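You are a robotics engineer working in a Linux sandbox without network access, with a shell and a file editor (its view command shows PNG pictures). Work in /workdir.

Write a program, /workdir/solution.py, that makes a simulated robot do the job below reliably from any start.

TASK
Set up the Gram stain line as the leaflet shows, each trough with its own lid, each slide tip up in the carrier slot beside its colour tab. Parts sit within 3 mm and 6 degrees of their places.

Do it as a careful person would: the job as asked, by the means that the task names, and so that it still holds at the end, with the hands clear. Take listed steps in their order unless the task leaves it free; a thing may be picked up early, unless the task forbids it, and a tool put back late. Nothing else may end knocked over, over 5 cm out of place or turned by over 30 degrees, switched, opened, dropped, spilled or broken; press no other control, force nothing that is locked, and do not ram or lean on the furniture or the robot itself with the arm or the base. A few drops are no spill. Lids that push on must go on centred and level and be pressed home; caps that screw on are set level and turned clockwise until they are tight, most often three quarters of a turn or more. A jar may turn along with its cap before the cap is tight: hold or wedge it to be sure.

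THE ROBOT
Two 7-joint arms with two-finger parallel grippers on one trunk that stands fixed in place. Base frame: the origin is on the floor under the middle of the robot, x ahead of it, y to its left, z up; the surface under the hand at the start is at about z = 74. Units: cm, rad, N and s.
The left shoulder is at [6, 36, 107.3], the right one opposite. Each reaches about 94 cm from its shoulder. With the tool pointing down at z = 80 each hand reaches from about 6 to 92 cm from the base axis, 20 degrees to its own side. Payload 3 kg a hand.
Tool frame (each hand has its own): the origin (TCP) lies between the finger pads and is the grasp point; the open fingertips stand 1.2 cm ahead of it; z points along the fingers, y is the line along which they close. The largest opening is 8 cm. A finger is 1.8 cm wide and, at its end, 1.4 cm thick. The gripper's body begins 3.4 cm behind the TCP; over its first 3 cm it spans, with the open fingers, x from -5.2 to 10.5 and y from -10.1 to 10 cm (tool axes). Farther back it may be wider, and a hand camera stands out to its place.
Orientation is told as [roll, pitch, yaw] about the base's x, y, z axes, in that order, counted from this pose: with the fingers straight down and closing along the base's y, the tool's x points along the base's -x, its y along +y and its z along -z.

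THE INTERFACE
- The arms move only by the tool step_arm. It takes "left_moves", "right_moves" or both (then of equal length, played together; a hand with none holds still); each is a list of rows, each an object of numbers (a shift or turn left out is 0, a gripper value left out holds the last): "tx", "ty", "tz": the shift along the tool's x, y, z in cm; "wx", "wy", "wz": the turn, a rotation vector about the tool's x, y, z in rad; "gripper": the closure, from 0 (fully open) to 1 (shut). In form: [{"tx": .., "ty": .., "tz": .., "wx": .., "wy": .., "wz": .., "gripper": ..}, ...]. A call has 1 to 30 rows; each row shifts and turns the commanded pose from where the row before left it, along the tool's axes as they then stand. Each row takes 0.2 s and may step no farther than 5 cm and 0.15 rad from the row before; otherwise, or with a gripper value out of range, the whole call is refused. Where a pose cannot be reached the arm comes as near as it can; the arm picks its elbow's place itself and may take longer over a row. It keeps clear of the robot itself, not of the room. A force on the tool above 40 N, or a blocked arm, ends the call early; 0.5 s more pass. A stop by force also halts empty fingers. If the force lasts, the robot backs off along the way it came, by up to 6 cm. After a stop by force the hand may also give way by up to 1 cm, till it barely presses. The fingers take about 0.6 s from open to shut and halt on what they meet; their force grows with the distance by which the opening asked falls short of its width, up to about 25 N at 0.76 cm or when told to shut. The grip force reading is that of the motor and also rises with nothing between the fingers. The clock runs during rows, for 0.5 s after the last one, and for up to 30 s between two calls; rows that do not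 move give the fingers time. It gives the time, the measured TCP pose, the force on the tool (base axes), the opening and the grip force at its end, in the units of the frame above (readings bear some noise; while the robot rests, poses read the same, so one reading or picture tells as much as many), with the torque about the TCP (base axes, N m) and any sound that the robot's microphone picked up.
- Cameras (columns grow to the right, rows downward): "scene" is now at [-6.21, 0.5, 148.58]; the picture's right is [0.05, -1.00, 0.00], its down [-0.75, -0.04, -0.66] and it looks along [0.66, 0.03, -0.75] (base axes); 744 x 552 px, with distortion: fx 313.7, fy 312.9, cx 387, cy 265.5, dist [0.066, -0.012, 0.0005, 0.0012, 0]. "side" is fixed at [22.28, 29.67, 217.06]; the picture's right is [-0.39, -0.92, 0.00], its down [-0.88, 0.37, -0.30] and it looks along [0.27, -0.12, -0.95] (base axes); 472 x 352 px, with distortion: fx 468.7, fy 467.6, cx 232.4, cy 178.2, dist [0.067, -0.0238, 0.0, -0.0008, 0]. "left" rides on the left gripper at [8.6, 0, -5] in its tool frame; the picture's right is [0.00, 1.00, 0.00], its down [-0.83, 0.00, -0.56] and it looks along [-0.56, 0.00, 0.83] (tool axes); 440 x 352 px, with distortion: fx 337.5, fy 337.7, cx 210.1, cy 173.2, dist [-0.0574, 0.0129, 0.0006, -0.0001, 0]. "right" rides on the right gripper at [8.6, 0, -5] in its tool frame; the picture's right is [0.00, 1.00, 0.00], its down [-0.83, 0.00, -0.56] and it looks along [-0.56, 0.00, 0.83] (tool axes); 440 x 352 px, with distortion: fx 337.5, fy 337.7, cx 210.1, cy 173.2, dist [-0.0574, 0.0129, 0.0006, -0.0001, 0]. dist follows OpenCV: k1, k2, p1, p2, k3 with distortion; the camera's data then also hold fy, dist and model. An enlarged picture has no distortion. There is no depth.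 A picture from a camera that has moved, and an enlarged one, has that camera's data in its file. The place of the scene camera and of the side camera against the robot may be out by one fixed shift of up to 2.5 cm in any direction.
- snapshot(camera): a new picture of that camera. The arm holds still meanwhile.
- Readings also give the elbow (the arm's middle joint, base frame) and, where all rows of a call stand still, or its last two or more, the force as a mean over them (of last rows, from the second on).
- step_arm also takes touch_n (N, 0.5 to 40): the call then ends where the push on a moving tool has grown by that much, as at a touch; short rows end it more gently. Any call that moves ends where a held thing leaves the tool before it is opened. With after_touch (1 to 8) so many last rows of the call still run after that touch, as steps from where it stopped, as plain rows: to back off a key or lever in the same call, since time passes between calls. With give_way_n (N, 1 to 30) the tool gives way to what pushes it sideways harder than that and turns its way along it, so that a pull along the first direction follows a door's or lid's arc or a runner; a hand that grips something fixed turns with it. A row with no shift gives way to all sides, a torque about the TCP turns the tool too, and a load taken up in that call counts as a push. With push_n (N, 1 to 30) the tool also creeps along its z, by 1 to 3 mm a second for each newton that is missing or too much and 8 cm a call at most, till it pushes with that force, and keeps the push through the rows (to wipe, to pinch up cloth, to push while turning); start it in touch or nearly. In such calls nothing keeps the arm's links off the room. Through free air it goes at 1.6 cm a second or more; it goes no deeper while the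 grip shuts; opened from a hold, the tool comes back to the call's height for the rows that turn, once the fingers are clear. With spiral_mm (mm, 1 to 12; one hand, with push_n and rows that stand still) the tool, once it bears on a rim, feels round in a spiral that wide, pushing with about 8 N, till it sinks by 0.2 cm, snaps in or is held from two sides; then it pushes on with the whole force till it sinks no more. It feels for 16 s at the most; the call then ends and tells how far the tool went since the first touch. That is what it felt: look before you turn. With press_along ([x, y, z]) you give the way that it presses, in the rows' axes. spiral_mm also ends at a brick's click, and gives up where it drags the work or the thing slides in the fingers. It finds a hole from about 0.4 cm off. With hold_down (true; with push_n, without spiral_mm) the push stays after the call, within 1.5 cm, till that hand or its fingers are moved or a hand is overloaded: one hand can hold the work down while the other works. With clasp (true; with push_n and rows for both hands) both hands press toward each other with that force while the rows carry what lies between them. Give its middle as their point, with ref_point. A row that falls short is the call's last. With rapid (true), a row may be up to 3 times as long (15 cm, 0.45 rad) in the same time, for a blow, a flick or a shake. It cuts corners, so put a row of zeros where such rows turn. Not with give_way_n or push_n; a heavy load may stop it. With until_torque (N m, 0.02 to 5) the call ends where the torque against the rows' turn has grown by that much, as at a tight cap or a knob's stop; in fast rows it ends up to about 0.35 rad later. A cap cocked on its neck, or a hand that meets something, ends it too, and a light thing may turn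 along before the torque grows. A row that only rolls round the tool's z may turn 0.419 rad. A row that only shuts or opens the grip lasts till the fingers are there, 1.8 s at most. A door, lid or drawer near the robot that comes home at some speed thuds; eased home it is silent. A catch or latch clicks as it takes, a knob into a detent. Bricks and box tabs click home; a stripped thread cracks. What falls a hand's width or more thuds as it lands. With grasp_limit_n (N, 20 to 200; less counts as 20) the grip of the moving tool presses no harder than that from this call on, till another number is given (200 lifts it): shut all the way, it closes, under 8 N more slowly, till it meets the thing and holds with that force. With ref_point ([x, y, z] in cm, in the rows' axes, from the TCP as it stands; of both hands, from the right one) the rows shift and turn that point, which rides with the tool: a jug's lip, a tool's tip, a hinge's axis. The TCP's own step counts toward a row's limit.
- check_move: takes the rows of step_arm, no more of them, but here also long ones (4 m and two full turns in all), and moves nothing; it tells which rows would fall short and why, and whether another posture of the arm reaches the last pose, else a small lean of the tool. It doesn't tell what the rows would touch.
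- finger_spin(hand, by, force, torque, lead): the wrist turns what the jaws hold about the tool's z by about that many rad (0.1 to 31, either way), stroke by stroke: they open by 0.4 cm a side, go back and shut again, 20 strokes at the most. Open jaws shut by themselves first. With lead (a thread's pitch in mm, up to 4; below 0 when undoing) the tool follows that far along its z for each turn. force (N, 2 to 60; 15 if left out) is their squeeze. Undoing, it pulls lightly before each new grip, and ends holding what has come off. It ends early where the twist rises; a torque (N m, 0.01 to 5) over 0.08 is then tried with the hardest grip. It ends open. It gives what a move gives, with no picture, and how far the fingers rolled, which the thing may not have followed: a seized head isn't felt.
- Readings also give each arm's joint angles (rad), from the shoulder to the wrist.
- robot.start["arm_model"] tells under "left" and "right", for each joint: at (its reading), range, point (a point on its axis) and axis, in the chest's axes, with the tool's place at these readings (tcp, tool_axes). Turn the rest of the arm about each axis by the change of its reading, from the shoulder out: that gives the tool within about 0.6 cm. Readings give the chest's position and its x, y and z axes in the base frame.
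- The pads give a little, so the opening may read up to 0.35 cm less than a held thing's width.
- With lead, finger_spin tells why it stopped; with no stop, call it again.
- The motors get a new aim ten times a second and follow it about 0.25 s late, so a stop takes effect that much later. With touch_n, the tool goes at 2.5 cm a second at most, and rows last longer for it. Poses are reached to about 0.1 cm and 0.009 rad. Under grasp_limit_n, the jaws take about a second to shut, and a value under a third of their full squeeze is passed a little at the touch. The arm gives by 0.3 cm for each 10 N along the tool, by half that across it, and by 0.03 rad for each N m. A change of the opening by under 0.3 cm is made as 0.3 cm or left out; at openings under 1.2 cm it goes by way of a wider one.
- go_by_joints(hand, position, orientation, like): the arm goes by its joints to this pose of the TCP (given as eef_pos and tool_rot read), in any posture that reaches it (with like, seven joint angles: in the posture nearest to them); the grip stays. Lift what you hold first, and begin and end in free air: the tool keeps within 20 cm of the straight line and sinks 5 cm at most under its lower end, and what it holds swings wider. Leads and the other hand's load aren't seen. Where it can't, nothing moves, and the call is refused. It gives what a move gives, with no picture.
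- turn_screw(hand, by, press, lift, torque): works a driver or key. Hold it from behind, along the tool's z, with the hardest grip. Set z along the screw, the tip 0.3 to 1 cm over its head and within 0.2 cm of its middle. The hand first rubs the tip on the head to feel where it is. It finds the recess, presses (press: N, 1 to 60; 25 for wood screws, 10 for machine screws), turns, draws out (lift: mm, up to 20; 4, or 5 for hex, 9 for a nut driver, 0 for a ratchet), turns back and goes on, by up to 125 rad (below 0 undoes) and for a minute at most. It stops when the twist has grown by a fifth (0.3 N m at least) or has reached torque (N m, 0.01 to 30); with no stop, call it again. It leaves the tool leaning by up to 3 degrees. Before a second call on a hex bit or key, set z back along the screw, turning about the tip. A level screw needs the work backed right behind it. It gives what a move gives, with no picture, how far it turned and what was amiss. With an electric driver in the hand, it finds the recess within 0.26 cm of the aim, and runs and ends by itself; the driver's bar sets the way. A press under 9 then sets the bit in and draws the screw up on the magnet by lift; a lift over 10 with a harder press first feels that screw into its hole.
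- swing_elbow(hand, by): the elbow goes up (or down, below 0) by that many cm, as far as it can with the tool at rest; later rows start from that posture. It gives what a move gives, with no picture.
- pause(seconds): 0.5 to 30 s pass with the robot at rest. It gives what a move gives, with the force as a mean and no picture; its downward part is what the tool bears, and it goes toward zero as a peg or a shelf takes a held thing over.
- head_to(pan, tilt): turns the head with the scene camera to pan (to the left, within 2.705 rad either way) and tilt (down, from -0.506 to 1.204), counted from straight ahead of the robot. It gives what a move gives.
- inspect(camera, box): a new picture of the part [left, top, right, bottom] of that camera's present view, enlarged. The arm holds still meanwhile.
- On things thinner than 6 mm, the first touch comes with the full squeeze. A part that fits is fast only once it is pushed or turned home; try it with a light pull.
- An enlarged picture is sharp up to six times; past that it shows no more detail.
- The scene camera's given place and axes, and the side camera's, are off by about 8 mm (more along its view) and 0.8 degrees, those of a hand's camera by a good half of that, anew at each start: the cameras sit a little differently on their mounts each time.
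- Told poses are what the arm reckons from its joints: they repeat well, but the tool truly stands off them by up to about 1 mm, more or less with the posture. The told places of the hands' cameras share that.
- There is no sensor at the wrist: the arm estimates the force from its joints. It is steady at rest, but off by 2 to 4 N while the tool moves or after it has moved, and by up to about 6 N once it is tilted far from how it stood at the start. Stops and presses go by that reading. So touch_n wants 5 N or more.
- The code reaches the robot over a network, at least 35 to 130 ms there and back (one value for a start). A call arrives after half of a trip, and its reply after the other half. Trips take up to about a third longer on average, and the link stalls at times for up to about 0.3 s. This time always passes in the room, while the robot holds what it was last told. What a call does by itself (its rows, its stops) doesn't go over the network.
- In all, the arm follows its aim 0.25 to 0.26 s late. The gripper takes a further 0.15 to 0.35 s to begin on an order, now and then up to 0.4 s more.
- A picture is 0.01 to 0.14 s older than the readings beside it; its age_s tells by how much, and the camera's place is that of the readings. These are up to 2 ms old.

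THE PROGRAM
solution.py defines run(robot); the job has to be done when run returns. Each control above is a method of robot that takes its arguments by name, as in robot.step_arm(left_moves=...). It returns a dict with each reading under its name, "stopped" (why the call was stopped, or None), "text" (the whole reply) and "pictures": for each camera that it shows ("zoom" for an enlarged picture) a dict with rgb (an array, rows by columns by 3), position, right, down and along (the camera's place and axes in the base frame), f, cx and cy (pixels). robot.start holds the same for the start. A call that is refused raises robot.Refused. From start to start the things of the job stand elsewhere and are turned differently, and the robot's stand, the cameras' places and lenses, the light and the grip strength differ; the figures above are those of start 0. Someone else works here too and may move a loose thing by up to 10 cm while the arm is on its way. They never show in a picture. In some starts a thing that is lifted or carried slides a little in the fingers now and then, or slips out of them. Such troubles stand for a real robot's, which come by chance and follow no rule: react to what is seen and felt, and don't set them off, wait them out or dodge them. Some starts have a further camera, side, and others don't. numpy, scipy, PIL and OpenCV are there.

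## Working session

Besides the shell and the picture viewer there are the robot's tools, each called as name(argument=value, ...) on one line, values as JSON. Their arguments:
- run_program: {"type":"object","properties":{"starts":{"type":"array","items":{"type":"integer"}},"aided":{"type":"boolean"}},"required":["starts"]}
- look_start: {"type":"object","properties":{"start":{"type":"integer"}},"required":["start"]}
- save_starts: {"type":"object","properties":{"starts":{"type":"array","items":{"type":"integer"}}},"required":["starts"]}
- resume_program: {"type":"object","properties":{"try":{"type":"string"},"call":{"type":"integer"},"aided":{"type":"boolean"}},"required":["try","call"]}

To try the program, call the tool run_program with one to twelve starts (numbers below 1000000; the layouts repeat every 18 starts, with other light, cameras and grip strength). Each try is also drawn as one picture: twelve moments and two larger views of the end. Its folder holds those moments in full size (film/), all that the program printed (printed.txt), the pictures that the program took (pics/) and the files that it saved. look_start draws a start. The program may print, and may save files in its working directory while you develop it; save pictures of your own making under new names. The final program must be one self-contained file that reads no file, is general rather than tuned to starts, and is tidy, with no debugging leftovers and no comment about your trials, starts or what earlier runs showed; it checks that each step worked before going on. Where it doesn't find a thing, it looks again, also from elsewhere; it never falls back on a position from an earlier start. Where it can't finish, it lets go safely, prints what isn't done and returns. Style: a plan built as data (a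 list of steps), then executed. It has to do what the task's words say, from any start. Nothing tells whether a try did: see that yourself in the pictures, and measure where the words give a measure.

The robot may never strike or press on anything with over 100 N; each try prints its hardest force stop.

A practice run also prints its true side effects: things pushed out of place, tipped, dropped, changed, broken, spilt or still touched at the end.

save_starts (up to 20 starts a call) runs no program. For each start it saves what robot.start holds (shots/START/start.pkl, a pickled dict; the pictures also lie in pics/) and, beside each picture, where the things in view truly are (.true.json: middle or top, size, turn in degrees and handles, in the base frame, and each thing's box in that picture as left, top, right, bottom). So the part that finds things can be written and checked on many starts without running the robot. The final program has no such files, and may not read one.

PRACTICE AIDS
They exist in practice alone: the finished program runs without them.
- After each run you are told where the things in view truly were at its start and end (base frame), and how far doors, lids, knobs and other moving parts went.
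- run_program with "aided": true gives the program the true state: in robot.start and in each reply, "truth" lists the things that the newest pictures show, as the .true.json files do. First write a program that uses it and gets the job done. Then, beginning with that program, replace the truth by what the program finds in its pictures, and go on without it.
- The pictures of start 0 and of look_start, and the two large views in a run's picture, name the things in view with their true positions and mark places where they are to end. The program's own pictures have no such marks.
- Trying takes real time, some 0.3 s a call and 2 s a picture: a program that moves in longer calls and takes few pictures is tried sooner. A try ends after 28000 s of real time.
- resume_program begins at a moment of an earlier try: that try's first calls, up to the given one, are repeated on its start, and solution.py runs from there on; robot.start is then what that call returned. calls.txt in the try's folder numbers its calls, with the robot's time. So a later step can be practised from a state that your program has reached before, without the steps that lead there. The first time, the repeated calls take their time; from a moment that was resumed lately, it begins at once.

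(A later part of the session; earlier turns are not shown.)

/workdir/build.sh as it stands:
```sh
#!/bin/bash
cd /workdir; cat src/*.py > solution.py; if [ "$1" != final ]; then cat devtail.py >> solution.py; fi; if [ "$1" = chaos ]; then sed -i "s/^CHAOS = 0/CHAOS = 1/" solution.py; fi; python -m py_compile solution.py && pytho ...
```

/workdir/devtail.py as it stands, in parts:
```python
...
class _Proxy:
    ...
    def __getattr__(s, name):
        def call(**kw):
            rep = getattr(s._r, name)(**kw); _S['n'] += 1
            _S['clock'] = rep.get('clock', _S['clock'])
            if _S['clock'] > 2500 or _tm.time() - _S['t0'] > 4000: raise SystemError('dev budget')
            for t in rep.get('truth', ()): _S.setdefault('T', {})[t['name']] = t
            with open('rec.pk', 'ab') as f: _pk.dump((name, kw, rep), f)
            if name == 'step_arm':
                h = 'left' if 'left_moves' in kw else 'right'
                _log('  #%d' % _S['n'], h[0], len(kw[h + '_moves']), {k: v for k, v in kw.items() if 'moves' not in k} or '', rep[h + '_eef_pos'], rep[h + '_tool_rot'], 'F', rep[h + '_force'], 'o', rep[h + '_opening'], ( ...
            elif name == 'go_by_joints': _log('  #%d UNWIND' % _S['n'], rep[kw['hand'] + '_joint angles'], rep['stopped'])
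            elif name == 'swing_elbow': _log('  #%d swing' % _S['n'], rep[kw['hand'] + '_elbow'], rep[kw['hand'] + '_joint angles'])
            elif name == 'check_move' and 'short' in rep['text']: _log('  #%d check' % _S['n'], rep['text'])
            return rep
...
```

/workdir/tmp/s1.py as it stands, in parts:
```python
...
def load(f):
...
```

View /workdir/runs/039_start112/film.png

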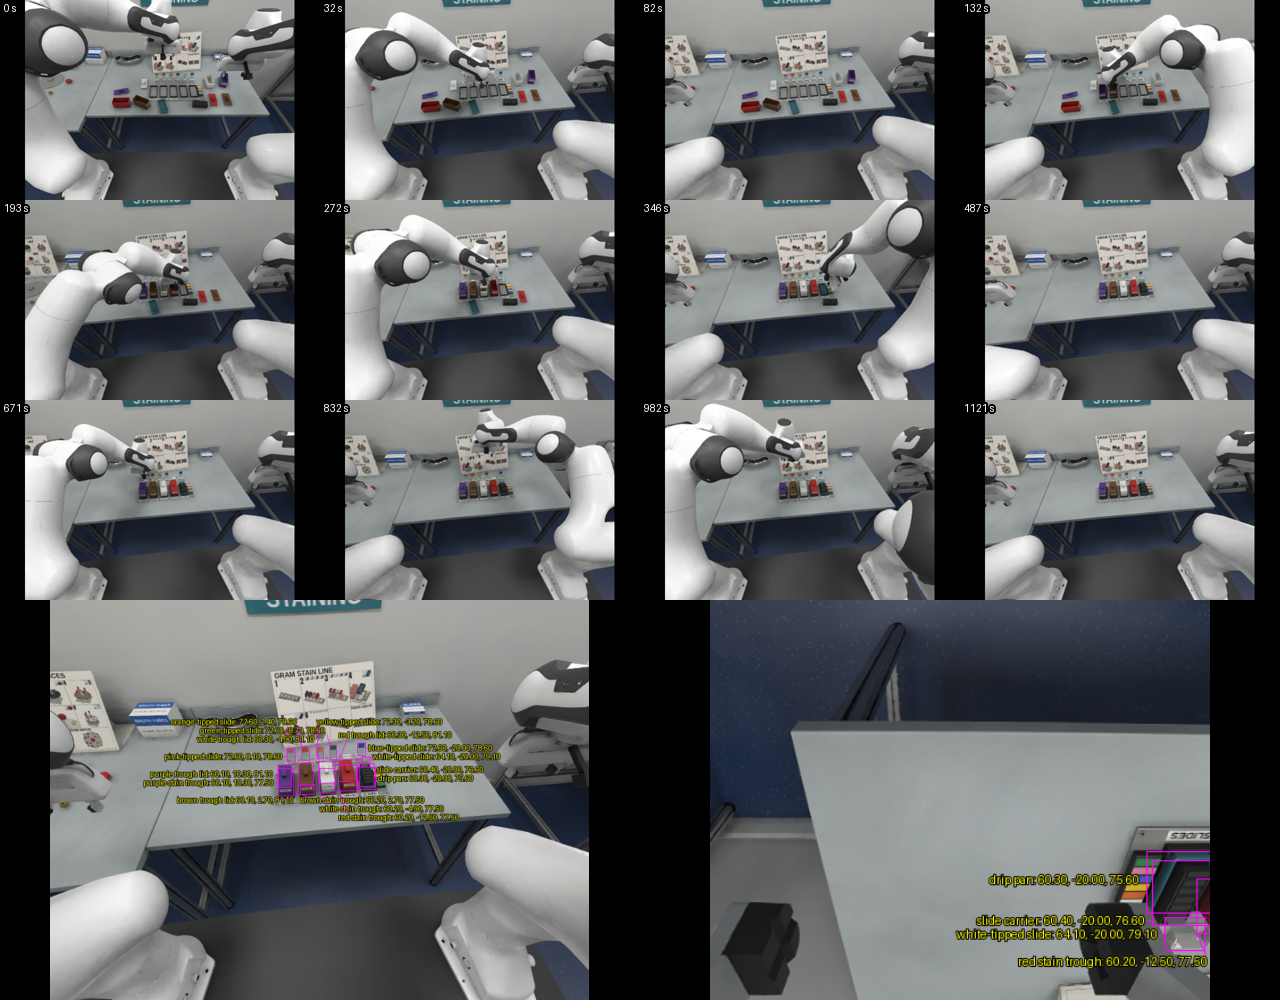

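```bash
cd /workdir && cat src/c_vision.py
```

```text
# ---------------------------------------------------------------- seeing

# Hue (degrees), its tolerance and the least saturation, once the bench has been balanced to grey.
HUES = {"red": (1, 11, 0.4), "brown": (27, 13, 0.3), "purple": (270, 28, 0.25), "teal": (188, 22, 0.25),
        "green": (135, 32, 0.3), "pink": (331, 20, 0.2), "blue": (225, 20, 0.3), "yellow": (47, 11, 0.4),
        "orange": (22, 11, 0.45)}
# Brightness and two colour differences, the latter weighted up because shading leaves them alone.
CONTRAST_AXES = np.array([[0.33, 0.34, 0.33], [1.2, 0, -1.2], [0.8, -1.6, 0.8]], np.float32)

# An edge is faint if the same colour lies on both its sides. `worth` is how much each point counts.
Outline = namedtuple("Outline", "points alongs outwards colours faint worth")


def likeness(rgb, colour):
    """How well balanced pixels (the bench is 1, 1, 1) agree with a colour, from 0 to 1."""
    high, low, light = rgb.max(-1), rgb.min(-1), rgb.mean(-1)
    saturation = (high - low) / (high + 0.06)
    if colour == "black":
        return ramp(light, 0.68, 0.45) * ramp(saturation, 0.4, 0.22)
    warmth = (rgb[..., 0] - rgb[..., 2]) / (light + 0.06)
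    if colour == "white":
        return ramp(warmth, 0.015, 0.06) * ramp(saturation, 0.3, 0.2) * ramp(light, 0.35, 0.55)
    if colour == "paper":
        return ramp(warmth, 0.055, 0.09)
    if colour == "label":
        return ramp(saturation, 0.35, 0.2) * ramp(light, 0.3, 0.45)
    if colour == "glass":
        return ramp(light, 0.3, 0.45)
    hue = cv2.cvtColor(rgb.reshape(-1, 1, 3), cv2.COLOR_RGB2HSV)[:, 0, 0].reshape(light.shape)
    middle, tolerance, least = HUES[colour]
    off = np.abs(wrap(hue - middle, 360))
    return ramp(off, 1.4 * tolerance, 0.8 * tolerance) * ramp(saturation, 0.6 * least, least)


def contrast(first, second):
    """The difference between two colours, as a share of their brightness."""
    return np.linalg.norm((first - second) @ CONTRAST_AXES.T, axis=-1) / ((first + second).mean(-1) / 2 + 0.25)


def camera_pose(picture):
    axes = np.column_stack([picture["right"], picture["down"], picture["along"]])
    return pose(picture["position"], Rotation.from_matrix(axes).as_rotvec())


class View:
    """A picture, balanced so that the bench is grey, and the camera that took it."""

    def __init__(self, picture, correction, bench_colour):
        self.told = camera_pose(picture)
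        self.pose = self.told @ correction
        self.focal = np.array([picture["f"], picture.get("fy", picture["f"])])
        self.centre = np.array([picture["cx"], picture["cy"]])
        self.distortion = np.array(picture.get("dist", np.zeros(5)), float)
        self.rgb = (picture["rgb"] / np.asarray(bench_colour)).astype(np.float32)
        self.size = np.array(self.rgb.shape[1::-1])
        self.things = []
        self.blurred = {}

    def project(self, points, frame=None):
        """The pixels of points given in the base frame, or in `frame` as seen from the camera."""
        seen = apply(inv(self.pose) if frame is None else frame, points)
        plane = np.clip(seen[..., :2] / np.maximum(seen[..., 2:], 1e-3), -2, 2)
        x, y = plane[..., 0], plane[..., 1]
        k1, k2, p1, p2, k3 = self.distortion
        r = np.minimum(x * x + y * y, 2.5)
        gain = 1 + r * (k1 + r * (k2 + r * k3))
        bent = [x * gain + 2 * p1 * x * y + p2 * (r + 2 * x * x), y * gain + p1 * (r + 2 * y * y) + 2 * p2 * x * y]
        return np.stack(bent, -1) * self.focal + self.centre

    def contains(self, pixels, border=3):
        return ((pixels >= border) & (pixels <= self.size - 1 - border)).all(-1)

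    def pixel_size(self, point):
        return float(np.linalg.norm(point - self.pose[:3, 3]) / self.focal[0])

    def sample(self, pixels, blur):
        """The colours of the blurred picture at these pixels."""
        blur = round(blur * 5) / 5
        if blur not in self.blurred:
            self.blurred[blur] = cv2.GaussianBlur(self.rgb, (0, 0), blur)
        spots = np.asarray(pixels, np.float32).reshape(-1, 2)
        padded = np.resize(spots, (len(spots) // 1024 + 1, 1024, 2))
        values = cv2.remap(self.blurred[blur], padded, None, cv2.INTER_LINEAR, borderMode=cv2.BORDER_REPLICATE)
        return values.reshape(-1, 3)[:len(spots)].reshape(pixels.shape[:-1] + (3,))

    def hindrances(self, points, beside, owner):
        """Which points on a shape's edges lie behind other known things, and which have one of its colour beside."""
        hidden, merged = np.zeros((2, len(points)), bool)
        for shape, place in self.things:
            if shape is not owner:
                local = inv(place)
                eye = apply(local, self.pose[:3, 3])
                hidden |= shape.cast(eye, apply(local, points), 0.08)[0] < 0.985
                if shape.colour == owner.colour and shape is not RACK_PLATE:
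                    merged |= shape.cast(eye, apply(local, beside))[0] < (9 if owner.creased else 1.06)
        return hidden, merged

    def silhouette(self, shape, place, level, middle, half, cell):
        """A map of the level plane round `middle`, with ones where the shape covers it as seen from the camera."""
        eye, corners = self.pose[:3, 3], apply(place, shape.corners)
        spots = eye[:2] + (corners[..., :2] - eye[:2]) * (eye[2] - level) / np.maximum(eye[2] - corners[..., 2:], 1)
        count = int(round(half / cell))
        mask = np.zeros((2 * count + 1, 2 * count + 1), np.uint8)
        for polygon in ((spots - middle)[..., ::-1] / cell + count).clip(-9999, 9999):
            cv2.fillConvexPoly(mask, cv2.convexHull((16 * polygon).astype(np.int32)), 1, shift=4)
        return mask


def match(view, shape, place, reach, yaws, cell=0.4, wary=True):
    """Shifts a shape by up to `reach` and turns it by each yaw till its colour fills its silhouette and ends there.

    If wary, it leaves out known things of that colour. Returns the best pose and its score, which is 1 at the most.
    """
    colour, middle, level = shape.colour, place[:2, 3], place[2, 3]
    eye, top = view.pose[:3, 3], apply(place, shape.corners)[..., 2].max()
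    stretch = max(1, (eye[2] - level) / max(eye[2] - top, 5))
    half = stretch * np.linalg.norm(apply(place, shape.corners)[..., :2] - middle, axis=-1).max() + 3 * cell
    half = cell * np.ceil((half + (stretch - 1) * np.linalg.norm(middle - eye[:2])) / cell)
    axis = span(reach + half, cell)
    ground = np.stack(np.broadcast_arrays(middle[0] + axis[:, None], middle[1] + axis, level), -1)
    pixels = view.project(ground)
    blur = max(0.6, 0.3 * cell / view.pixel_size(place[:3, 3]))
    fill = (likeness(view.sample(pixels, blur), colour) * view.contains(pixels, 0)).astype(np.float32)
    for other, other_place in view.things if wary else ():
        if other is not shape and (colour in other.colours or other is LEAFLET):
            fill *= 1 - view.silhouette(other, other_place, level, middle, axis[-1], cell)
    best = (place, 0.0)
    for yaw in yaws if fill.sum() * cell ** 2 > 12 else ():
        turned = pose(place[:3, 3]) @ pose(turn=(0, 0, yaw)) @ pose(turn=turn_of(place))
        inside = view.silhouette(shape, turned, level, middle, half, cell)
        band = cv2.dilate(inside, np.ones((5, 5), np.uint8)) - inside
        scores = cv2.matchTemplate(fill, (inside / inside.sum() - band / band.sum()).astype(np.float32), cv2.TM_CCORR)
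        if scores.max() > best[1]:
            shift = (np.array(np.unravel_index(scores.argmax(), scores.shape)) - len(scores) // 2) * cell
            best = (pose((*shift, 0)) @ turned, float(scores.max()))
    return best


def outline(view, shape, place):
    """The points of a shape's edges that show in this view, in the shape's frame."""
    eye = apply(inv(place), view.pose[:3, 3])
    rays = unit(shape.points - eye)
    facing = np.array([(rays * shape.firsts).sum(1), (rays * shape.seconds).sum(1)])
    creased = shape.creased and view.pixel_size(place[:3, 3]) < 0.1
    creases = creased & (facing < -0.15).all(0) & (shape.radii < 0.2) & (shape.tints == shape.colour)
    keep = np.flatnonzero(creases | (facing.prod(0) < 0))
    corners, alongs, radii = shape.points[keep], shape.alongs[keep], shape.radii[keep, None]
    creases, colours, away = creases[keep], shape.tints[keep], shape.firsts[keep] + shape.seconds[keep]
    outwards = unit(np.cross(alongs, rays[keep]))
    outwards *= np.where((outwards * away).sum(1, keepdims=True) < 0, -1, 1)
    beside = corners + outwards * max(0.04, 2 * view.pixel_size(place[:3, 3]))
    reach, struck = shape.cast(eye, beside)
    covered = shape.cast(eye, corners, -0.04)[0] < 0.995
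    points = corners + radii * (np.where(creases[:, None], unit(away), outwards) - away)
    world = apply(place, points)
    hidden, merged = view.hindrances(world, apply(place, beside), shape)
    faint = creases | merged | np.isfinite(reach) & (shape.colours[struck] == colours)
    shown = ~covered & ~hidden & view.contains(view.project(world)) & (creased | ~faint)
    # The points of one edge err together, so that a long edge counts no more than eight points do.
    edges = shape.edges[keep]
    worth = np.where(faint, 0.3, 1) / np.maximum(((edges == edges[:, None]) & shown).sum(1) / 8, 1)
    return Outline(*(field[shown] for field in (points, alongs, outwards, colours, faint, worth)))


def edge_normals(view, line, seen):
    """The pixels of an outline and the unit vectors in the picture that point out of it."""
    pixels = view.project(line.points, seen)
    along = unit(view.project(line.points + 0.02 * line.alongs, seen) - pixels)
    normals = along[:, ::-1] * [1, -1]
    outward = view.project(line.points + 0.02 * line.outwards, seen) - pixels
    return pixels, normals * np.where((normals * outward).sum(1) < 0, -1, 1)[:, None]


def plausibility(line, inner, outer):
    """How far what is seen on the two sides of an outline suits the colours that should lie there."""
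    result = np.zeros(inner.shape[:-1], np.float32)
    for colour in set(line.colours):
        own = line.colours == colour
        within, beyond = likeness(inner[own], colour), likeness(outer[own], colour)
        doubt = {"white": 0.5, "glass": 0.0}.get(colour, 0.85)
        if colour == "black":
            doubt *= ramp(outer[own].mean(-1) / (inner[own].mean(-1) + 0.02), 1.5, 1.15)
        result[own] = np.where(line.faint[own, None], 0.1 + 0.45 * (within + beyond),
                               (0.1 + 0.9 * within) * (1 - doubt * beyond))
    return result


def rate(view, shape, place, trials, slack, most=120):
    """Rates trial poses near `place` from 0 to 1, by the edges found within `slack` pixels of their outline."""
    line = outline(view, shape, place)
    if len(line.points) < 8:
        return np.zeros(len(trials))
    line = Outline(*(field[::len(line.points) // most + 1] for field in line))
    camera = inv(view.pose)
    normals = edge_normals(view, line, camera @ place)[1][:, None, :]
    moved = np.einsum("tij,nj->nti", trials[:, :3, :3], line.points) + trials[:, :3, 3]
    pixels = view.project(moved, camera)
    inner, outer = (view.sample(pixels + side * slack * normals, max(0.8, 0.45 * slack)) for side in (-1, 1))
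    step = contrast(inner, outer)
    clear = np.where(np.isin(line.colours, ("white", "glass")) | line.faint, 0.08, 0.35)[:, None]
    evidence = step / (step + 0.3 * clear) * plausibility(line, inner, outer)
    return line.worth @ (evidence * view.contains(pixels, 0)) / line.worth.sum()


def narrow_down(views, shape, locate, spread, rounds=4):
    """A rough search for the parameters, expected within `spread` of zero, that `locate` turns into a shape's pose."""
    random = np.random.default_rng(0)
    best = np.zeros(len(spread))
    for width, slack in zip(np.geomspace(1.2, 0.6 / rounds, rounds), np.geomspace(7 + rounds / 2, 3, rounds)):
        trials = np.vstack([best, best + width * np.asarray(spread) * random.standard_normal((300, len(spread)))])
        places = np.array([locate(trial) for trial in trials])
        scores = np.mean([rate(view, shape, places[0], places, slack) for view in views], 0)
        best = trials[(scores - 0.004 * ((trials / np.maximum(spread, 1e-6)) ** 2).sum(1)).argmax()]
    return best


def find_edges(view, line, seen, reach):
    """Looks across an outline for the true edge: its pixels, the normals and a weight for each."""
    pixels, normals = edge_normals(view, line, seen)
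    offsets = span(reach + 1, 0.5)
    across = pixels[:, None] + offsets[:, None] * normals[:, None]
    lengthwise = span(3, 1)[:, None] * (normals[:, ::-1] * [1, -1])[:, None]
    profile = view.sample(across[:, :, None] + lengthwise[:, None], 0.6).mean(2)
    change = np.linalg.norm((profile[:, 2:] - profile[:, :-2]) @ CONTRAST_AXES.T, axis=-1)
    strength = change / (profile.mean((1, 2))[:, None] + 0.25)
    spots, offsets = across[:, 2:-2], offsets[2:-2]
    before, here, after = strength[:, :-2], strength[:, 1:-1], strength[:, 2:]
    suits = plausibility(line, *(view.sample(spots + side * normals[:, None], 0.8) for side in (-2.2, 2.2)))
    merit = (here > before) * (here >= after) * np.sqrt(here) * suits * np.exp(-0.5 * (offsets / reach) ** 2)
    best = (np.arange(len(pixels)), merit.argmax(1))
    fraction = 0.5 * (after[best] - before[best]) / np.maximum(2 * here[best] - after[best] - before[best], 1e-6)
    found = pixels + (offsets[best[1]] + 0.5 * np.clip(fraction, -0.5, 0.5))[:, None] * normals
    weights = ramp(here[best], 0.008, 0.03) * ramp(suits[best], 0.03, 0.3) * (merit[best] > 0)
    return found, normals, weights * view.contains(found)


def fit(sights, spread, reaches=(5, 3, 2), start=None):
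    """Finds the parameters that lay outlines on edges.

    A sight is (view, shape, locate); locate(parameters) gives the poses of the camera and of the shape.
    The parameters are expected within `spread` of zero. Returns them, and for each sight the share of
    its outline that lies on an edge.
    """
    spread = np.asarray(spread, float)
    free = np.flatnonzero(spread)
    values = np.zeros(len(spread)) if start is None else np.array(start, float)

    def misses(parameters):
        parts = []
        for (view, _, locate), (line, found, normals, _) in zip(sights, matches):
            camera, place = locate(parameters)
            parts.append(((view.project(line.points, inv(camera) @ place) - found) * normals).sum(1))
        return parts

    for reach in reaches:
        matches = []
        for view, shape, locate in sights:
            camera, place = locate(values)
            line = outline(view, shape, view.pose @ inv(camera) @ place)
            edges = (find_edges(view, line, inv(camera) @ place, reach) if len(line.points)
                     else (np.zeros((0, 2)), np.zeros((0, 2)), np.zeros(0)))
            matches.append((line, *edges))
        trust = np.concatenate([weights * line.worth for line, _, _, weights in matches])
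        for scale in (0.5 * reach, 0.35 * reach, 0.25 * reach, 0.25 * reach):
            miss = np.concatenate(misses(values))
            slopes = np.column_stack([(np.concatenate(misses(values + 1e-4 * np.eye(len(spread))[k])) - miss) / 1e-4
                                      for k in free])
            weighted = slopes.T * (0.5 * trust / (1 + (miss / scale) ** 2))
            stiffness = 1 / spread[free] ** 2
            values[free] -= np.linalg.solve(weighted @ slopes + np.diag(stiffness),
                                            weighted @ miss + stiffness * values[free])
    shares = [float(line.worth @ (weights * (np.abs(miss) < 1.4 + 1.2 * line.faint)) / max(line.worth.sum(), 10))
              for (line, _, _, weights), miss in zip(matches, misses(values))]
    return values, shares


def settle(view, shape, place, spread, reaches=(4, 3, 2), pivot=None):
    """Fits a shape that is within `spread` of a pose, along the axes of the pivot (by default level ones).

    Returns its pose and the share of its outline that fits.
    """
    pivot = flat(*place[:3, 3], yaw_of(place)) if pivot is None else pivot
    offset = inv(pivot) @ place
    values, shares = fit([(view, shape, lambda v: (view.pose, pivot @ nudge(v) @ offset))], spread, reaches)
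    return pivot @ nudge(values) @ offset, shares[0]


def track(view, shape, place, spread, pivot=None):
    """As settle, for a shape whose outline may lie many pixels off."""
    pivot = flat(*place[:3, 3], yaw_of(place)) if pivot is None else pivot
    offset = inv(pivot) @ place
    sights = [(view, shape, lambda v: (view.pose, pivot @ nudge(v) @ offset))]
    values, shares = fit(sights, spread)
    if shares[0] < 0.85:
        start = narrow_down([view], shape, lambda v: pivot @ nudge(v) @ offset, spread)
        far_values, far_shares = fit(sights, spread, start=start)
        if far_shares[0] > shares[0] + 0.12:
            values, shares = far_values, far_shares
    return pivot @ nudge(values) @ offset, shares[0]


def displacement(view, shape, first, second):
    """How many pixels the outline of a shape moves across itself between two poses, at its 15 % that move most."""
    line, camera = outline(view, shape, second), inv(view.pose)
    pixels, normals = edge_normals(view, line, camera @ second)
    return np.quantile(np.abs(((view.project(line.points, camera @ first) - pixels) * normals).sum(1)), 0.85)


def read_colours(view, patches, names):
    """Shares out the colour names among patches of points. Returns them in that order, and the poorest likeness."""
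    table = np.array([[likeness(view.sample(view.project(patch), 1.0), name).mean() for name in names]
                      for patch in patches])
    rows, columns = linear_sum_assignment(-table)
    return [names[column] for column in columns], table[rows, columns].min()


def search(view, shape, places, reach, cell=0.5):
    """Looks for a shape within `reach` of the poses, turned any way. Returns the best pose and its merit."""
    half_turn = np.arange(12) * np.pi / 12
    leads = sorted((match(view, shape, place, reach, half_turn, cell) for place in places), key=lambda m: -m[1])
    best = (None, 0.0)
    for place, score in leads[:3]:
        if score > 0.25:
            place, score = match(view, shape, place, 1.5, span(0.2, 0.04), 0.25)
            place, share = settle(view, shape, place, (0.4, 0.4, 0, 0, 0, 0.05), (6, 4, 2))
            best = max(best, (place, score * share), key=lambda m: m[1])
    return best


def align(views, shape, place, spread, rounds=0):
    """Fits a shape to several views, with a spread along the base's axes.

    Returns its pose and its merit: the share of the outline that fits, less if the colour within is wrong.
    """
    pivot = pose((place @ shape.middle)[:3, 3])
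    offset = inv(pivot) @ place
    start = narrow_down(views, shape, lambda v: pivot @ nudge(v) @ offset, spread, rounds) if rounds else None
    values, shares = fit([(view, shape, lambda v, view=view: (view.pose, pivot @ nudge(v) @ offset)) for view in views],
                         spread, (8, 5, 3, 2), start)
    place = pivot @ nudge(values) @ offset
    worths = [outline(view, shape, place).worth.sum() + 1e-6 for view in views]
    body = shape.blocks[-1]
    points = apply(place, body.low + (body.high - body.low) * list(itertools.product((0.15, 0.4, 0.6, 0.85), repeat=3)))
    fills = [0.5]
    for view in views:
        pixels = view.project(points)
        shown = view.contains(pixels) & ~view.hindrances(points, points, shape)[0]
        fills += list(likeness(view.sample(pixels, 1.0), shape.colour)[shown])
    return place, float(np.dot(shares, worths) / max(sum(worths), 40) * ramp(np.mean(fills), 0.1, 0.6))


def unevenness(views, shape, place):
    """How much detail the top face of a shape shows, as a mouth or slots do; None if it is not seen."""
    half = shape.size[:2] / 2 - 0.25
    points = apply(place, [(x, y, shape.size[2]) for x in span(half[0], 0.1) for y in span(half[1], 0.1)])
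    results = []
    for view in views:
        pixels = view.project(points)
        shown = view.contains(pixels) & ~view.hindrances(points, points, shape)[0]
        if unit(view.pose[:3, 3] - points.mean(0)) @ place[:3, 2] > 0.3 and shown.mean() > 0.4:
            fine, coarse = (view.sample(pixels[shown], blur) for blur in (1.0, 2.4))
            results.append(contrast(fine, coarse).mean())
    return max(results, default=None)


def line_up(view, carrier, place):
    """Shifts and turns a carrier within its play till the dark chamfers inside both its walls lie where they show."""
    moves = np.array(list(itertools.product(span(0.4, 0.02), span(0.04, 0.008))))
    trials = [place @ flat(0, y, 0, yaw) for y, yaw in moves]
    stripes = np.array([[[(x, side * (CHAMFER + aside), carrier.size[2]) for x in span(4.8, 0.15)] for side in (-1, 1)]
                        for aside in (0, -0.2, 0.2)])
    points = apply(place, stripes[0]).reshape(-1, 3)
    shown = view.contains(view.project(points)) & ~view.hindrances(points, points, carrier)[0]
    pixels = view.project(np.stack([apply(trial, stripes) for trial in trials], 1))
    dark, inner, outer = view.sample(pixels, 0.8).mean(-1)
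    darkness = (1 - dark / np.minimum(inner, outer).clip(0.05)).clip(-0.3, 0.3) * shown.reshape(2, -1).all(0)
    return trials[(darkness.mean(2).min(1) - moves ** 2 @ (0.02, 4)).argmax()]
```

```bash
cd /workdir && ls runs/039_start112/pics | grep png | awk -F_ '$1>=205 && $1<=300' | tr '\n' ' '; cat src/b_shapes.py | sed -n '/def carrier_shape/,$p'; grep -n "SLOTS\|CHAMFER\|^BAYS\|^RIM" src/b_shapes.py
```

```text
205_right.png 210_right.png 215_right.png 219_right.png 221_right.png 223_right.png 227_right.png 232_right.png 235_right.png 237_right.png 239_right.png 244_right.png 248_right.png 251_right.png 253_right.png 255_right.png 260_right.png 264_right.png 267_right.png 269_right.png 271_right.png 275_right.png 278_right.png 281_right.png 284_right.png 287_right.png 291_right.png 294_right.png 298_right.png def carrier_shape(colour):
    return Shape([block(9.9, 3.6, 0, 3.4, colour)], creased=True)


def lid_shape(colour):
    return Shape([block(10.1, 4.1, 0, 0.7, colour), block(10.8, 4.8, 0.7, 1.0, colour, radii=(0.1, 0.07)),
                  block(3.6, 1.4, 1.0, 2.6, colour, radii=(0.1, 0.07))], creased=True)


def slide_shape(colour):
    return Shape([block(0.1, 2.6, 0, 5.4, "glass"), block(0.1, 2.6, 5.4, 7.6, colour)], 0.12)


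def finger_blocks(opening):
    taper = ((1.4, -0.9, 1.2), (1.8, -1.7, -0.9), (2.25, -2.6, -1.7), (2.7, -3.4, -2.6))
    return [block(1.8, thickness, back, front, y=side * (opening + thickness) / 2)
            for side in (-1, 1) for thickness, back, front in taper]


RACK = rack_shape()
RACK_PLATE = Shape([block(14.2, 40.7, -PLATE, -0.1, "white", x=-0.7, y=-1.35)], 1.0)
STAND = Shape([block(3.25, 34.7, 0, 0.3, "white")] + [block(2.25, 3.6, 0.3, 2.4, "white", y=y) for y in HOLDERS], 0.4)
LEAFLET = Shape([block(0.3, 42, 0, 30, "paper")], 1.0)
LEAFLET_LEAN = pose(turn=(0, 0.52, 0))
# The gripper without its fingers, in the tool's frame: body, cable block, camera and wrist.
PALM = Shape([block(4.1, 20.4, -11, -3.4), block(3.2, 3.6, -8.3, -4.4, x=-3.6),
              block(9.1, 2.8, -8.2, -4.7, x=6.55), block(10, 10, -22, -11)])


74:RIM = 1.12
75:BAYS = [7.6 * (2 - index) for index in range(5)]
77:SLOTS = [1.5 * (2.5 - index) for index in range(6)]
80:CHAMFER = 1.46
```

```bash
cd /workdir && python - <<'E'
from PIL import Image, ImageDraw
ns=[221,223,227,237,239,244,248,251,253,255,260,264]
W=Image.new('RGB',(440*4,352*3))
for i,n in enumerate(ns):
    im=Image.open('runs/039_start112/pics/%03d_right.png'%n).convert('RGB').rotate(180); ImageDraw.Draw(im).text((3,3),str(n),fill=(255,255,0)); W.paste(im,(440*(i%4),352*(i//4)))
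W.save('tmp/m0.png')
E
sed -n 60,112p src/b_shapes.py
```

```text
def gap(shape, place, other, other_place, enough=3.0):
    """The distance between two shapes, up to `enough`. The edges of the second one must bear points."""
    relative = inv(place) @ other_place
    corners = apply(relative, other.corners).reshape(-1, 3)
    if max((corners.min(0) - shape.highs.max(0)).max(), (shape.lows.min(0) - corners.max(0)).max()) > enough:
        return enough
    return min(enough, shape.distance(np.vstack([corners, apply(relative, other.points)])),
               other.distance(apply(inv(relative), shape.corners).reshape(-1, 3)))


# The frame of a thing lies in the middle of its underside; that of the rack on the floor of its middle bay.
BENCH_HEIGHT = 74.0
PLATE = 0.5
RIM = 1.12
BAYS = [7.6 * (2 - index) for index in range(5)]
TAB_ROW = -20.1
SLOTS = [1.5 * (2.5 - index) for index in range(6)]
HOLDERS = [5.6 * (2.5 - index) for index in range(6)]
SLIDE_FOOT = 0.8
CHAMFER = 1.46


def rack_shape():
    blocks = [block(9.52, 3.34, 0, 1.0, "black", y=TAB_ROW)]
    for y, side in itertools.product(BAYS, (-1, 1)):
        for bottom, top, wall in ((0, RIM - 0.3, 0.44), (RIM - 0.3, RIM, 0.32)):
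            blocks.append(block(11.75, wall, bottom, top, "black", y=y + side * (5.76 - wall) / 2))
            blocks.append(block(wall, 5.76, bottom, top, "black", x=side * (11.75 - wall) / 2, y=y))
    return Shape(blocks, 0.6)


def trough_shape(colour):
    labels = [block(0.02, 3.86, 3.33, 4.53, "label", x=x) for x in (-5.42, 5.42) if colour != "white"]
    return Shape(labels + [block(10.8, 4.8, 0, 6.0, colour, radii=(0.42, 0.1))], creased=True,
                 mouth=block(10.2, 4.2, 0.3, 5.97, colour))


def pan_shape(colour):
    return Shape([block(10.8, 4.8, 0, 2.2, colour, radii=(0.32, 0.1))], creased=True,
                 mouth=block(10.2, 4.2, 0.3, 2.17, colour))


def carrier_shape(colour):
    return Shape([block(9.9, 3.6, 0, 3.4, colour)], creased=True)


def lid_shape(colour):
    return Shape([block(10.1, 4.1, 0, 0.7, colour), block(10.8, 4.8, 0.7, 1.0, colour, radii=(0.1, 0.07)),
                  block(3.6, 1.4, 1.0, 2.6, colour, radii=(0.1, 0.07))], creased=True)


def slide_shape(colour):
```

View /workdir/tmp/m0.png

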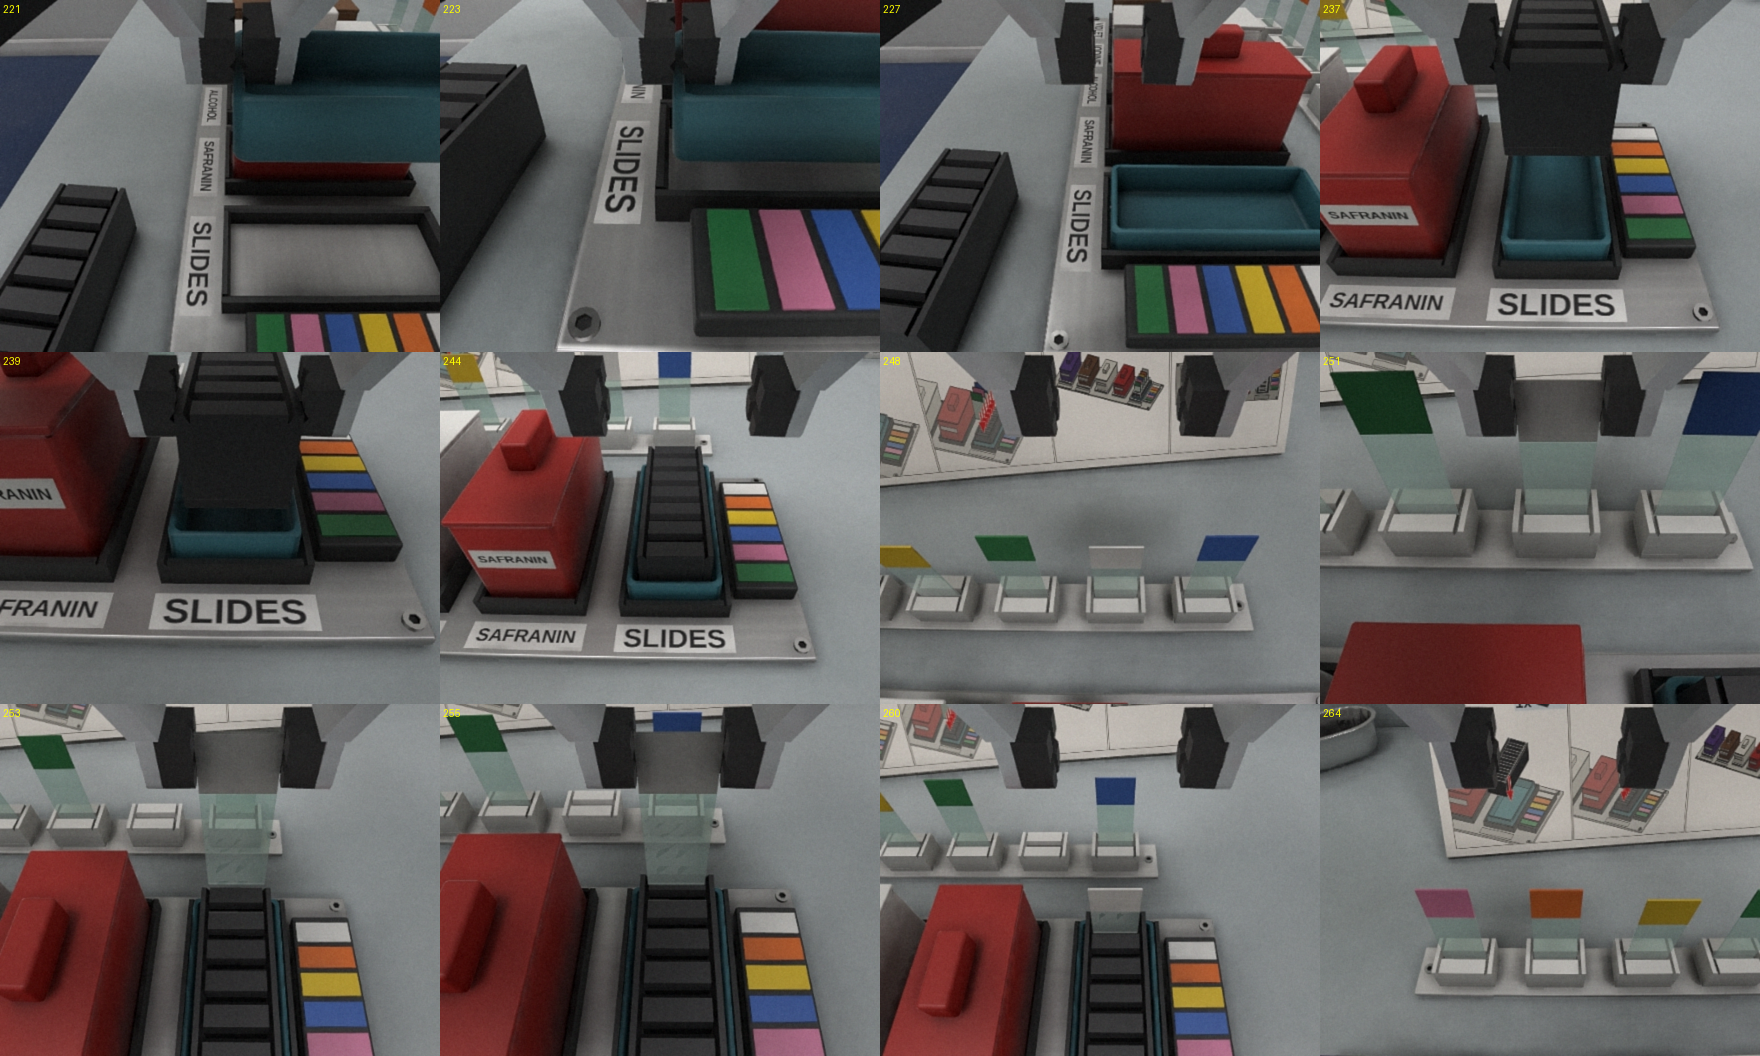

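```bash
cd /workdir && ls runs/039_start112/pics | grep png | awk -F_ '$1>=264 && $1<=360' | tr '\n' ' '; python - <<'E'
from PIL import Image, ImageDraw
import glob, json, numpy as np
fs=[f for f in sorted(glob.glob('runs/039_start112/pics/*_right.png')) if 267<=int(f.split('/')[-1][:3])<=310][:12]
W=Image.new('RGB',(440*4,352*3))
for i,f in enumerate(fs):
    j=json.load(open(f[:-4]+'.json')); print(f[-13:], j.get('position'), j.get('along'))
    im=Image.open(f).convert('RGB').rotate(180); ImageDraw.Draw(im).text((3,3),f[-13:],fill=(255,255,0)); W.paste(im,(440*(i%4),352*(i//4)))
W.save('tmp/m0.png')
E
```

```text
264_right.png 267_right.png 269_right.png 271_right.png 275_right.png 278_right.png 281_right.png 284_right.png 287_right.png 291_right.png 294_right.png 298_right.png 308_left.png 311_left.png 314_left.png 317_left.png 324_right.png 327_right.png 329_right.png 331_right.png 334_right.png 338_right.png 341_right.png 344_right.png 347_right.png 350_right.png 353_right.png 358_right.png 267_right.png [63.44, 2.33, 86.27] [0.6317, 0.005, -0.7751]
269_right.png [53.59, -20.15, 95.81] [0.6171, 0.0053, -0.7869]
271_right.png [53.65, -20.25, 90.64] [0.6214, 0.0155, -0.7834]
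275_right.png [53.51, -20.24, 90.57] [0.6211, 0.0158, -0.7836]
278_right.png [53.43, -20.13, 90.57] [0.6206, 0.0036, -0.7842]
281_right.png [53.46, -20.18, 90.62] [0.6174, 0.0084, -0.7866]
284_right.png [53.53, -20.15, 90.62] [0.6174, 0.0085, -0.7866]
287_right.png [53.38, -20.15, 90.51] [0.624, 0.0081, -0.7815]
291_right.png [53.49, -20.09, 90.62] [0.6173, 0.003, -0.7868]
294_right.png [53.46, -20.06, 90.59] [0.6173, 0.003, -0.7868]
298_right.png [63.56, 2.38, 95.51] [0.6319, 0.0055, -0.7751]
```

View /workdir/tmp/m0.png

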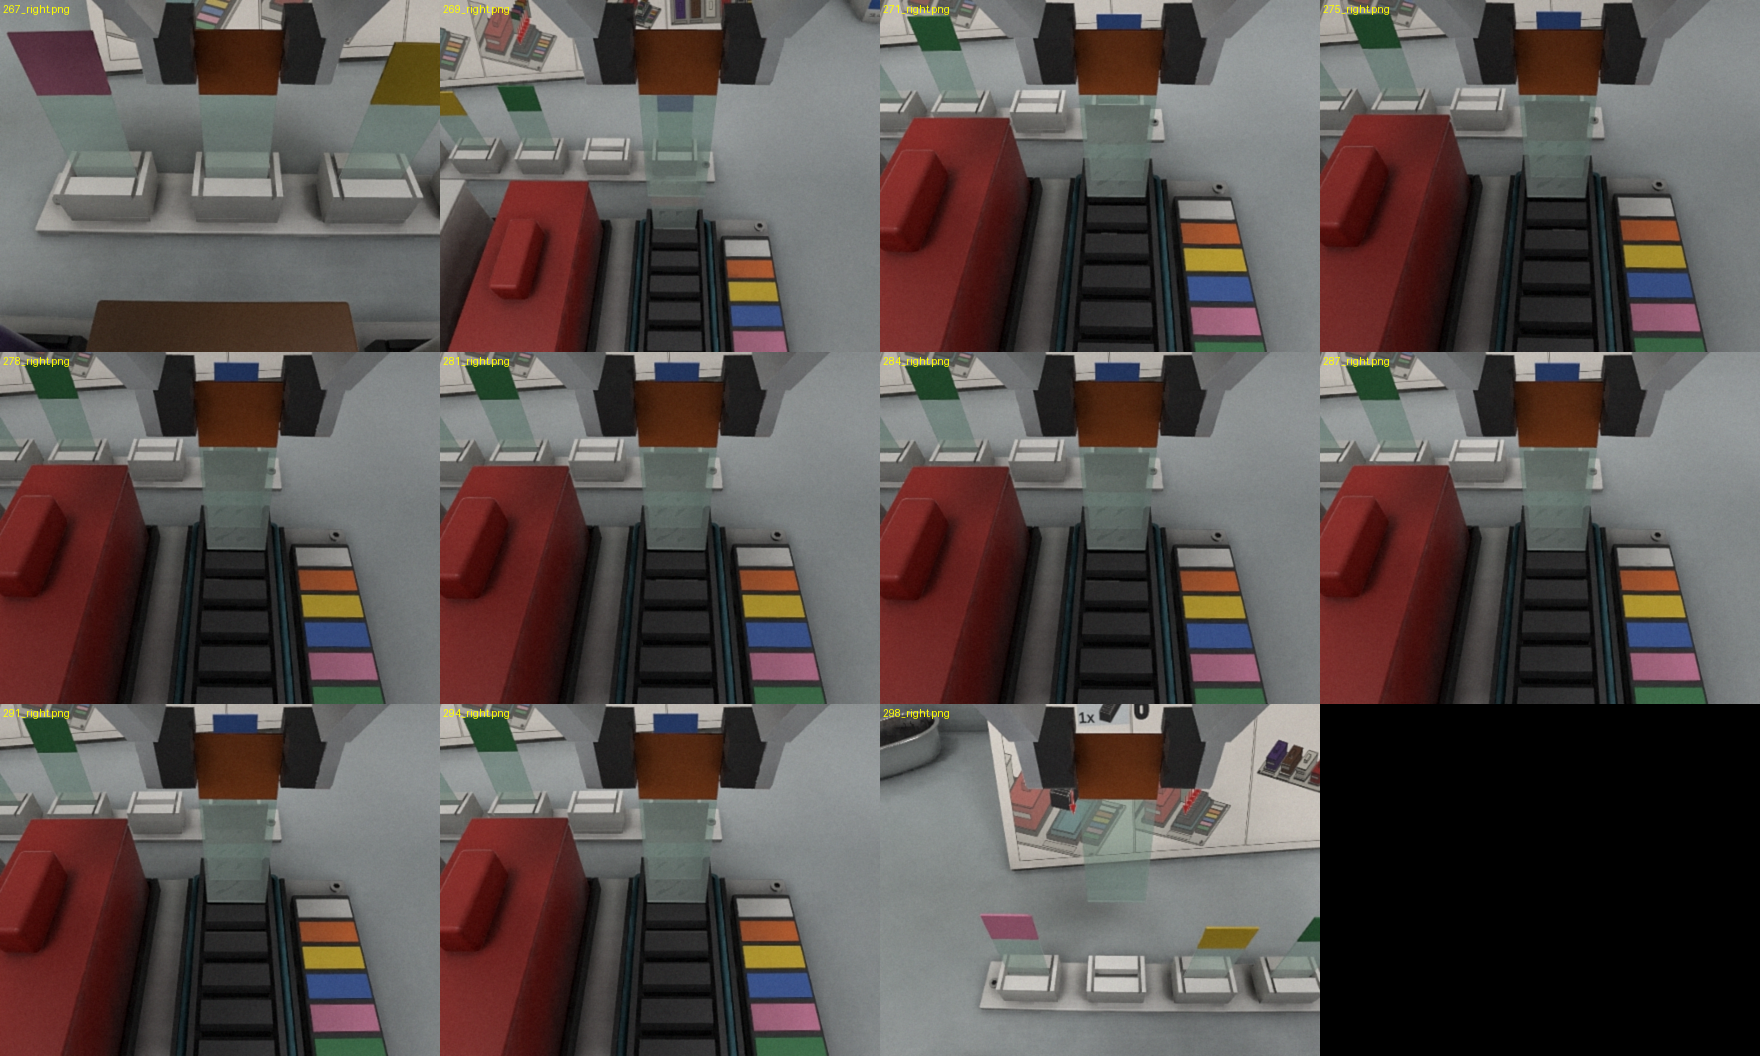

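```bash
cd /workdir && cp solution.py tmp/solution_v7_final.py && ./build.sh && sed -i "s/_S\['clock'\] > 2500/_S['clock'] > 520/" solution.py && grep -n "dev budget" solution.py
```

```text
1694:            if _S['clock'] > 520 or _tm.time() - _S['t0'] > 4000: raise SystemError('dev budget')
```

run_program(starts=[112], aided=true)

```text
start 112: the program ran to its end; ended at 522 s after 286 calls; force stops 0; side effects: gs slide yellow is still touched; picture: runs/040_start112/film.png
truly, at the start (base frame, cm): purple stain trough middle [69.7, -44.6, 77.0], turned -105.0 degrees; purple trough lid middle [60.8, 35.0, 75.3], turned 14.0 degrees; brown stain trough middle [48.2, 17.7, 77.0], turned -27.0 degrees; brown trough lid middle [52.2, -42.5, 75.3], turned -94.0 degrees; white stain trough middle [68.2, -33.0, 77.0], turned -91.0 degrees; white trough lid middle [69.5, 18.4, 75.3], turned -86.0 degrees; red stain trough middle [48.0, 31.2, 77.0], turned -179.0 degrees; red trough lid middle [52.0, -32.7, 75.3], turned -95.0 degrees; drip pan middle [46.1, 3.1, 75.1], turned 104.0 degrees; slide carrier middle [47.0, -22.4, 75.7], turned -5.0 degrees; green-tipped slide middle [72.6, -8.8, 78.6], turned -90.0 degrees; pink-tipped slide middle [72.5, 8.0, 78.6], turned -90.0 degrees; blue-tipped slide middle [72.6, -20.0, 78.6], turned -90.0 degrees; yellow-tipped slide middle [72.3, -3.2, 78.6], turned -90.0 degrees; orange-tipped slide middle [72.5, 2.4, 78.6], turned -90.0 degrees; white-tipped slide middle [72.3, -14.4, 78.6], turned -90.0 degrees
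truly, at the end (base frame, cm): purple stain trough middle [60.1, 10.3, 77.5], turned -90.0 degrees; purple trough lid middle [60.1, 10.3, 81.1], turned 90.0 degrees; brown stain trough middle [60.1, 2.8, 77.5], turned -90.0 degrees; brown trough lid middle [60.1, 2.8, 81.1], turned -90.0 degrees; white stain trough middle [60.2, -4.8, 77.5], turned -90.0 degrees; white trough lid middle [60.2, -4.8, 81.1], turned -90.0 degrees; red stain trough middle [60.2, -12.5, 77.5], turned -90.0 degrees; red trough lid middle [60.2, -12.5, 81.1], turned -90.0 degrees; drip pan middle [60.1, -20.1, 75.6], turned 90.0 degrees; slide carrier middle [59.7, -20.1, 77.5], turned -88.0 degrees; green-tipped slide middle [72.6, -8.8, 78.6], turned -90.0 degrees; pink-tipped slide middle [72.5, 8.0, 78.6], turned -90.0 degrees; blue-tipped slide middle [72.6, -20.0, 78.6], turned -90.0 degrees; yellow-tipped slide middle [61.0, -20.1, 82.9], turned -92.0 degrees; orange-tipped slide middle [72.6, 2.5, 78.6], turned -90.0 degrees; white-tipped slide middle [64.0, -19.9, 79.2], turned -88.0 degrees
orange slide: it does not go into its place
orange slide: matmul: Input operand 1 has a mismatch in its core dimension 0, with gufunc signature (n?,k),(k,m?)->(n?,m?) (size 3 is different from 0)
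Traceback (most recent call last):
  File "solution.py", line 1783, in run
    try: _run(_Proxy(robot))
         ~~~~^^^^^^^^^^^^^^^
  File "solution.py", line 1671, in run
    job.execute()
    ~~~~~~~~~~~^^
  File "solution.py", line 1661, in execute
    self.do_step(part)
    ~~~~~~~~~~~~^^^^^^
  File "solution.py", line 1632, in do_step
    self.attempt(part)
    ~~~~~~~~~~~~^^^^^^
  File "solution.py", line 1600, in attempt
    self.insert(hand, goal)
    ~~~~~~~~~~~^^^^^^^^^^^^
  File "solution.py", line 1531, in insert
    if hand.feel([place @ inv(hand.held) for place in (self.carry(hand, goal), raised(goal, hover))]):
       ~~~~~~~~~^^^^^^^^^^^^^^^^^^^^^^^^^^^^^^^^^^^^^^^^^^^^^^^^^^^^^^^^^^^^^^^^^^^^^^^^^^^^^^^^^^^^^
  File "solution.py", line 791, in feel
    return any(self.play(poses[index:index + 30], touch_n=touch) for index in range(0, len(poses), 30))
  File "solution.py", line 791, in <genexpr>
    return any(self.play(poses[index:index + 30], touch_n=touch) for index in range(0, len(poses), 30))
               ~~~~~~~~~^^^^^^^^^^^^^^^^^^^^^^^^^^^^^^^^^^^^^^^^
  File "solution.py", line 758, in play
    reply = self.robot.step_arm(**{self.name + "_moves": rows}, **options)
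  File "solution.py", line 1694, in call
    if _S['clock'] > 520 or _tm.time() - _S['t0'] > 4000: raise SystemError('dev budget')
                                                          ^^^^^^^^^^^^^^^^^^^^^^^^^^^^^^^
SystemError: dev budget

clock 522.1 real 790 calls 286
```

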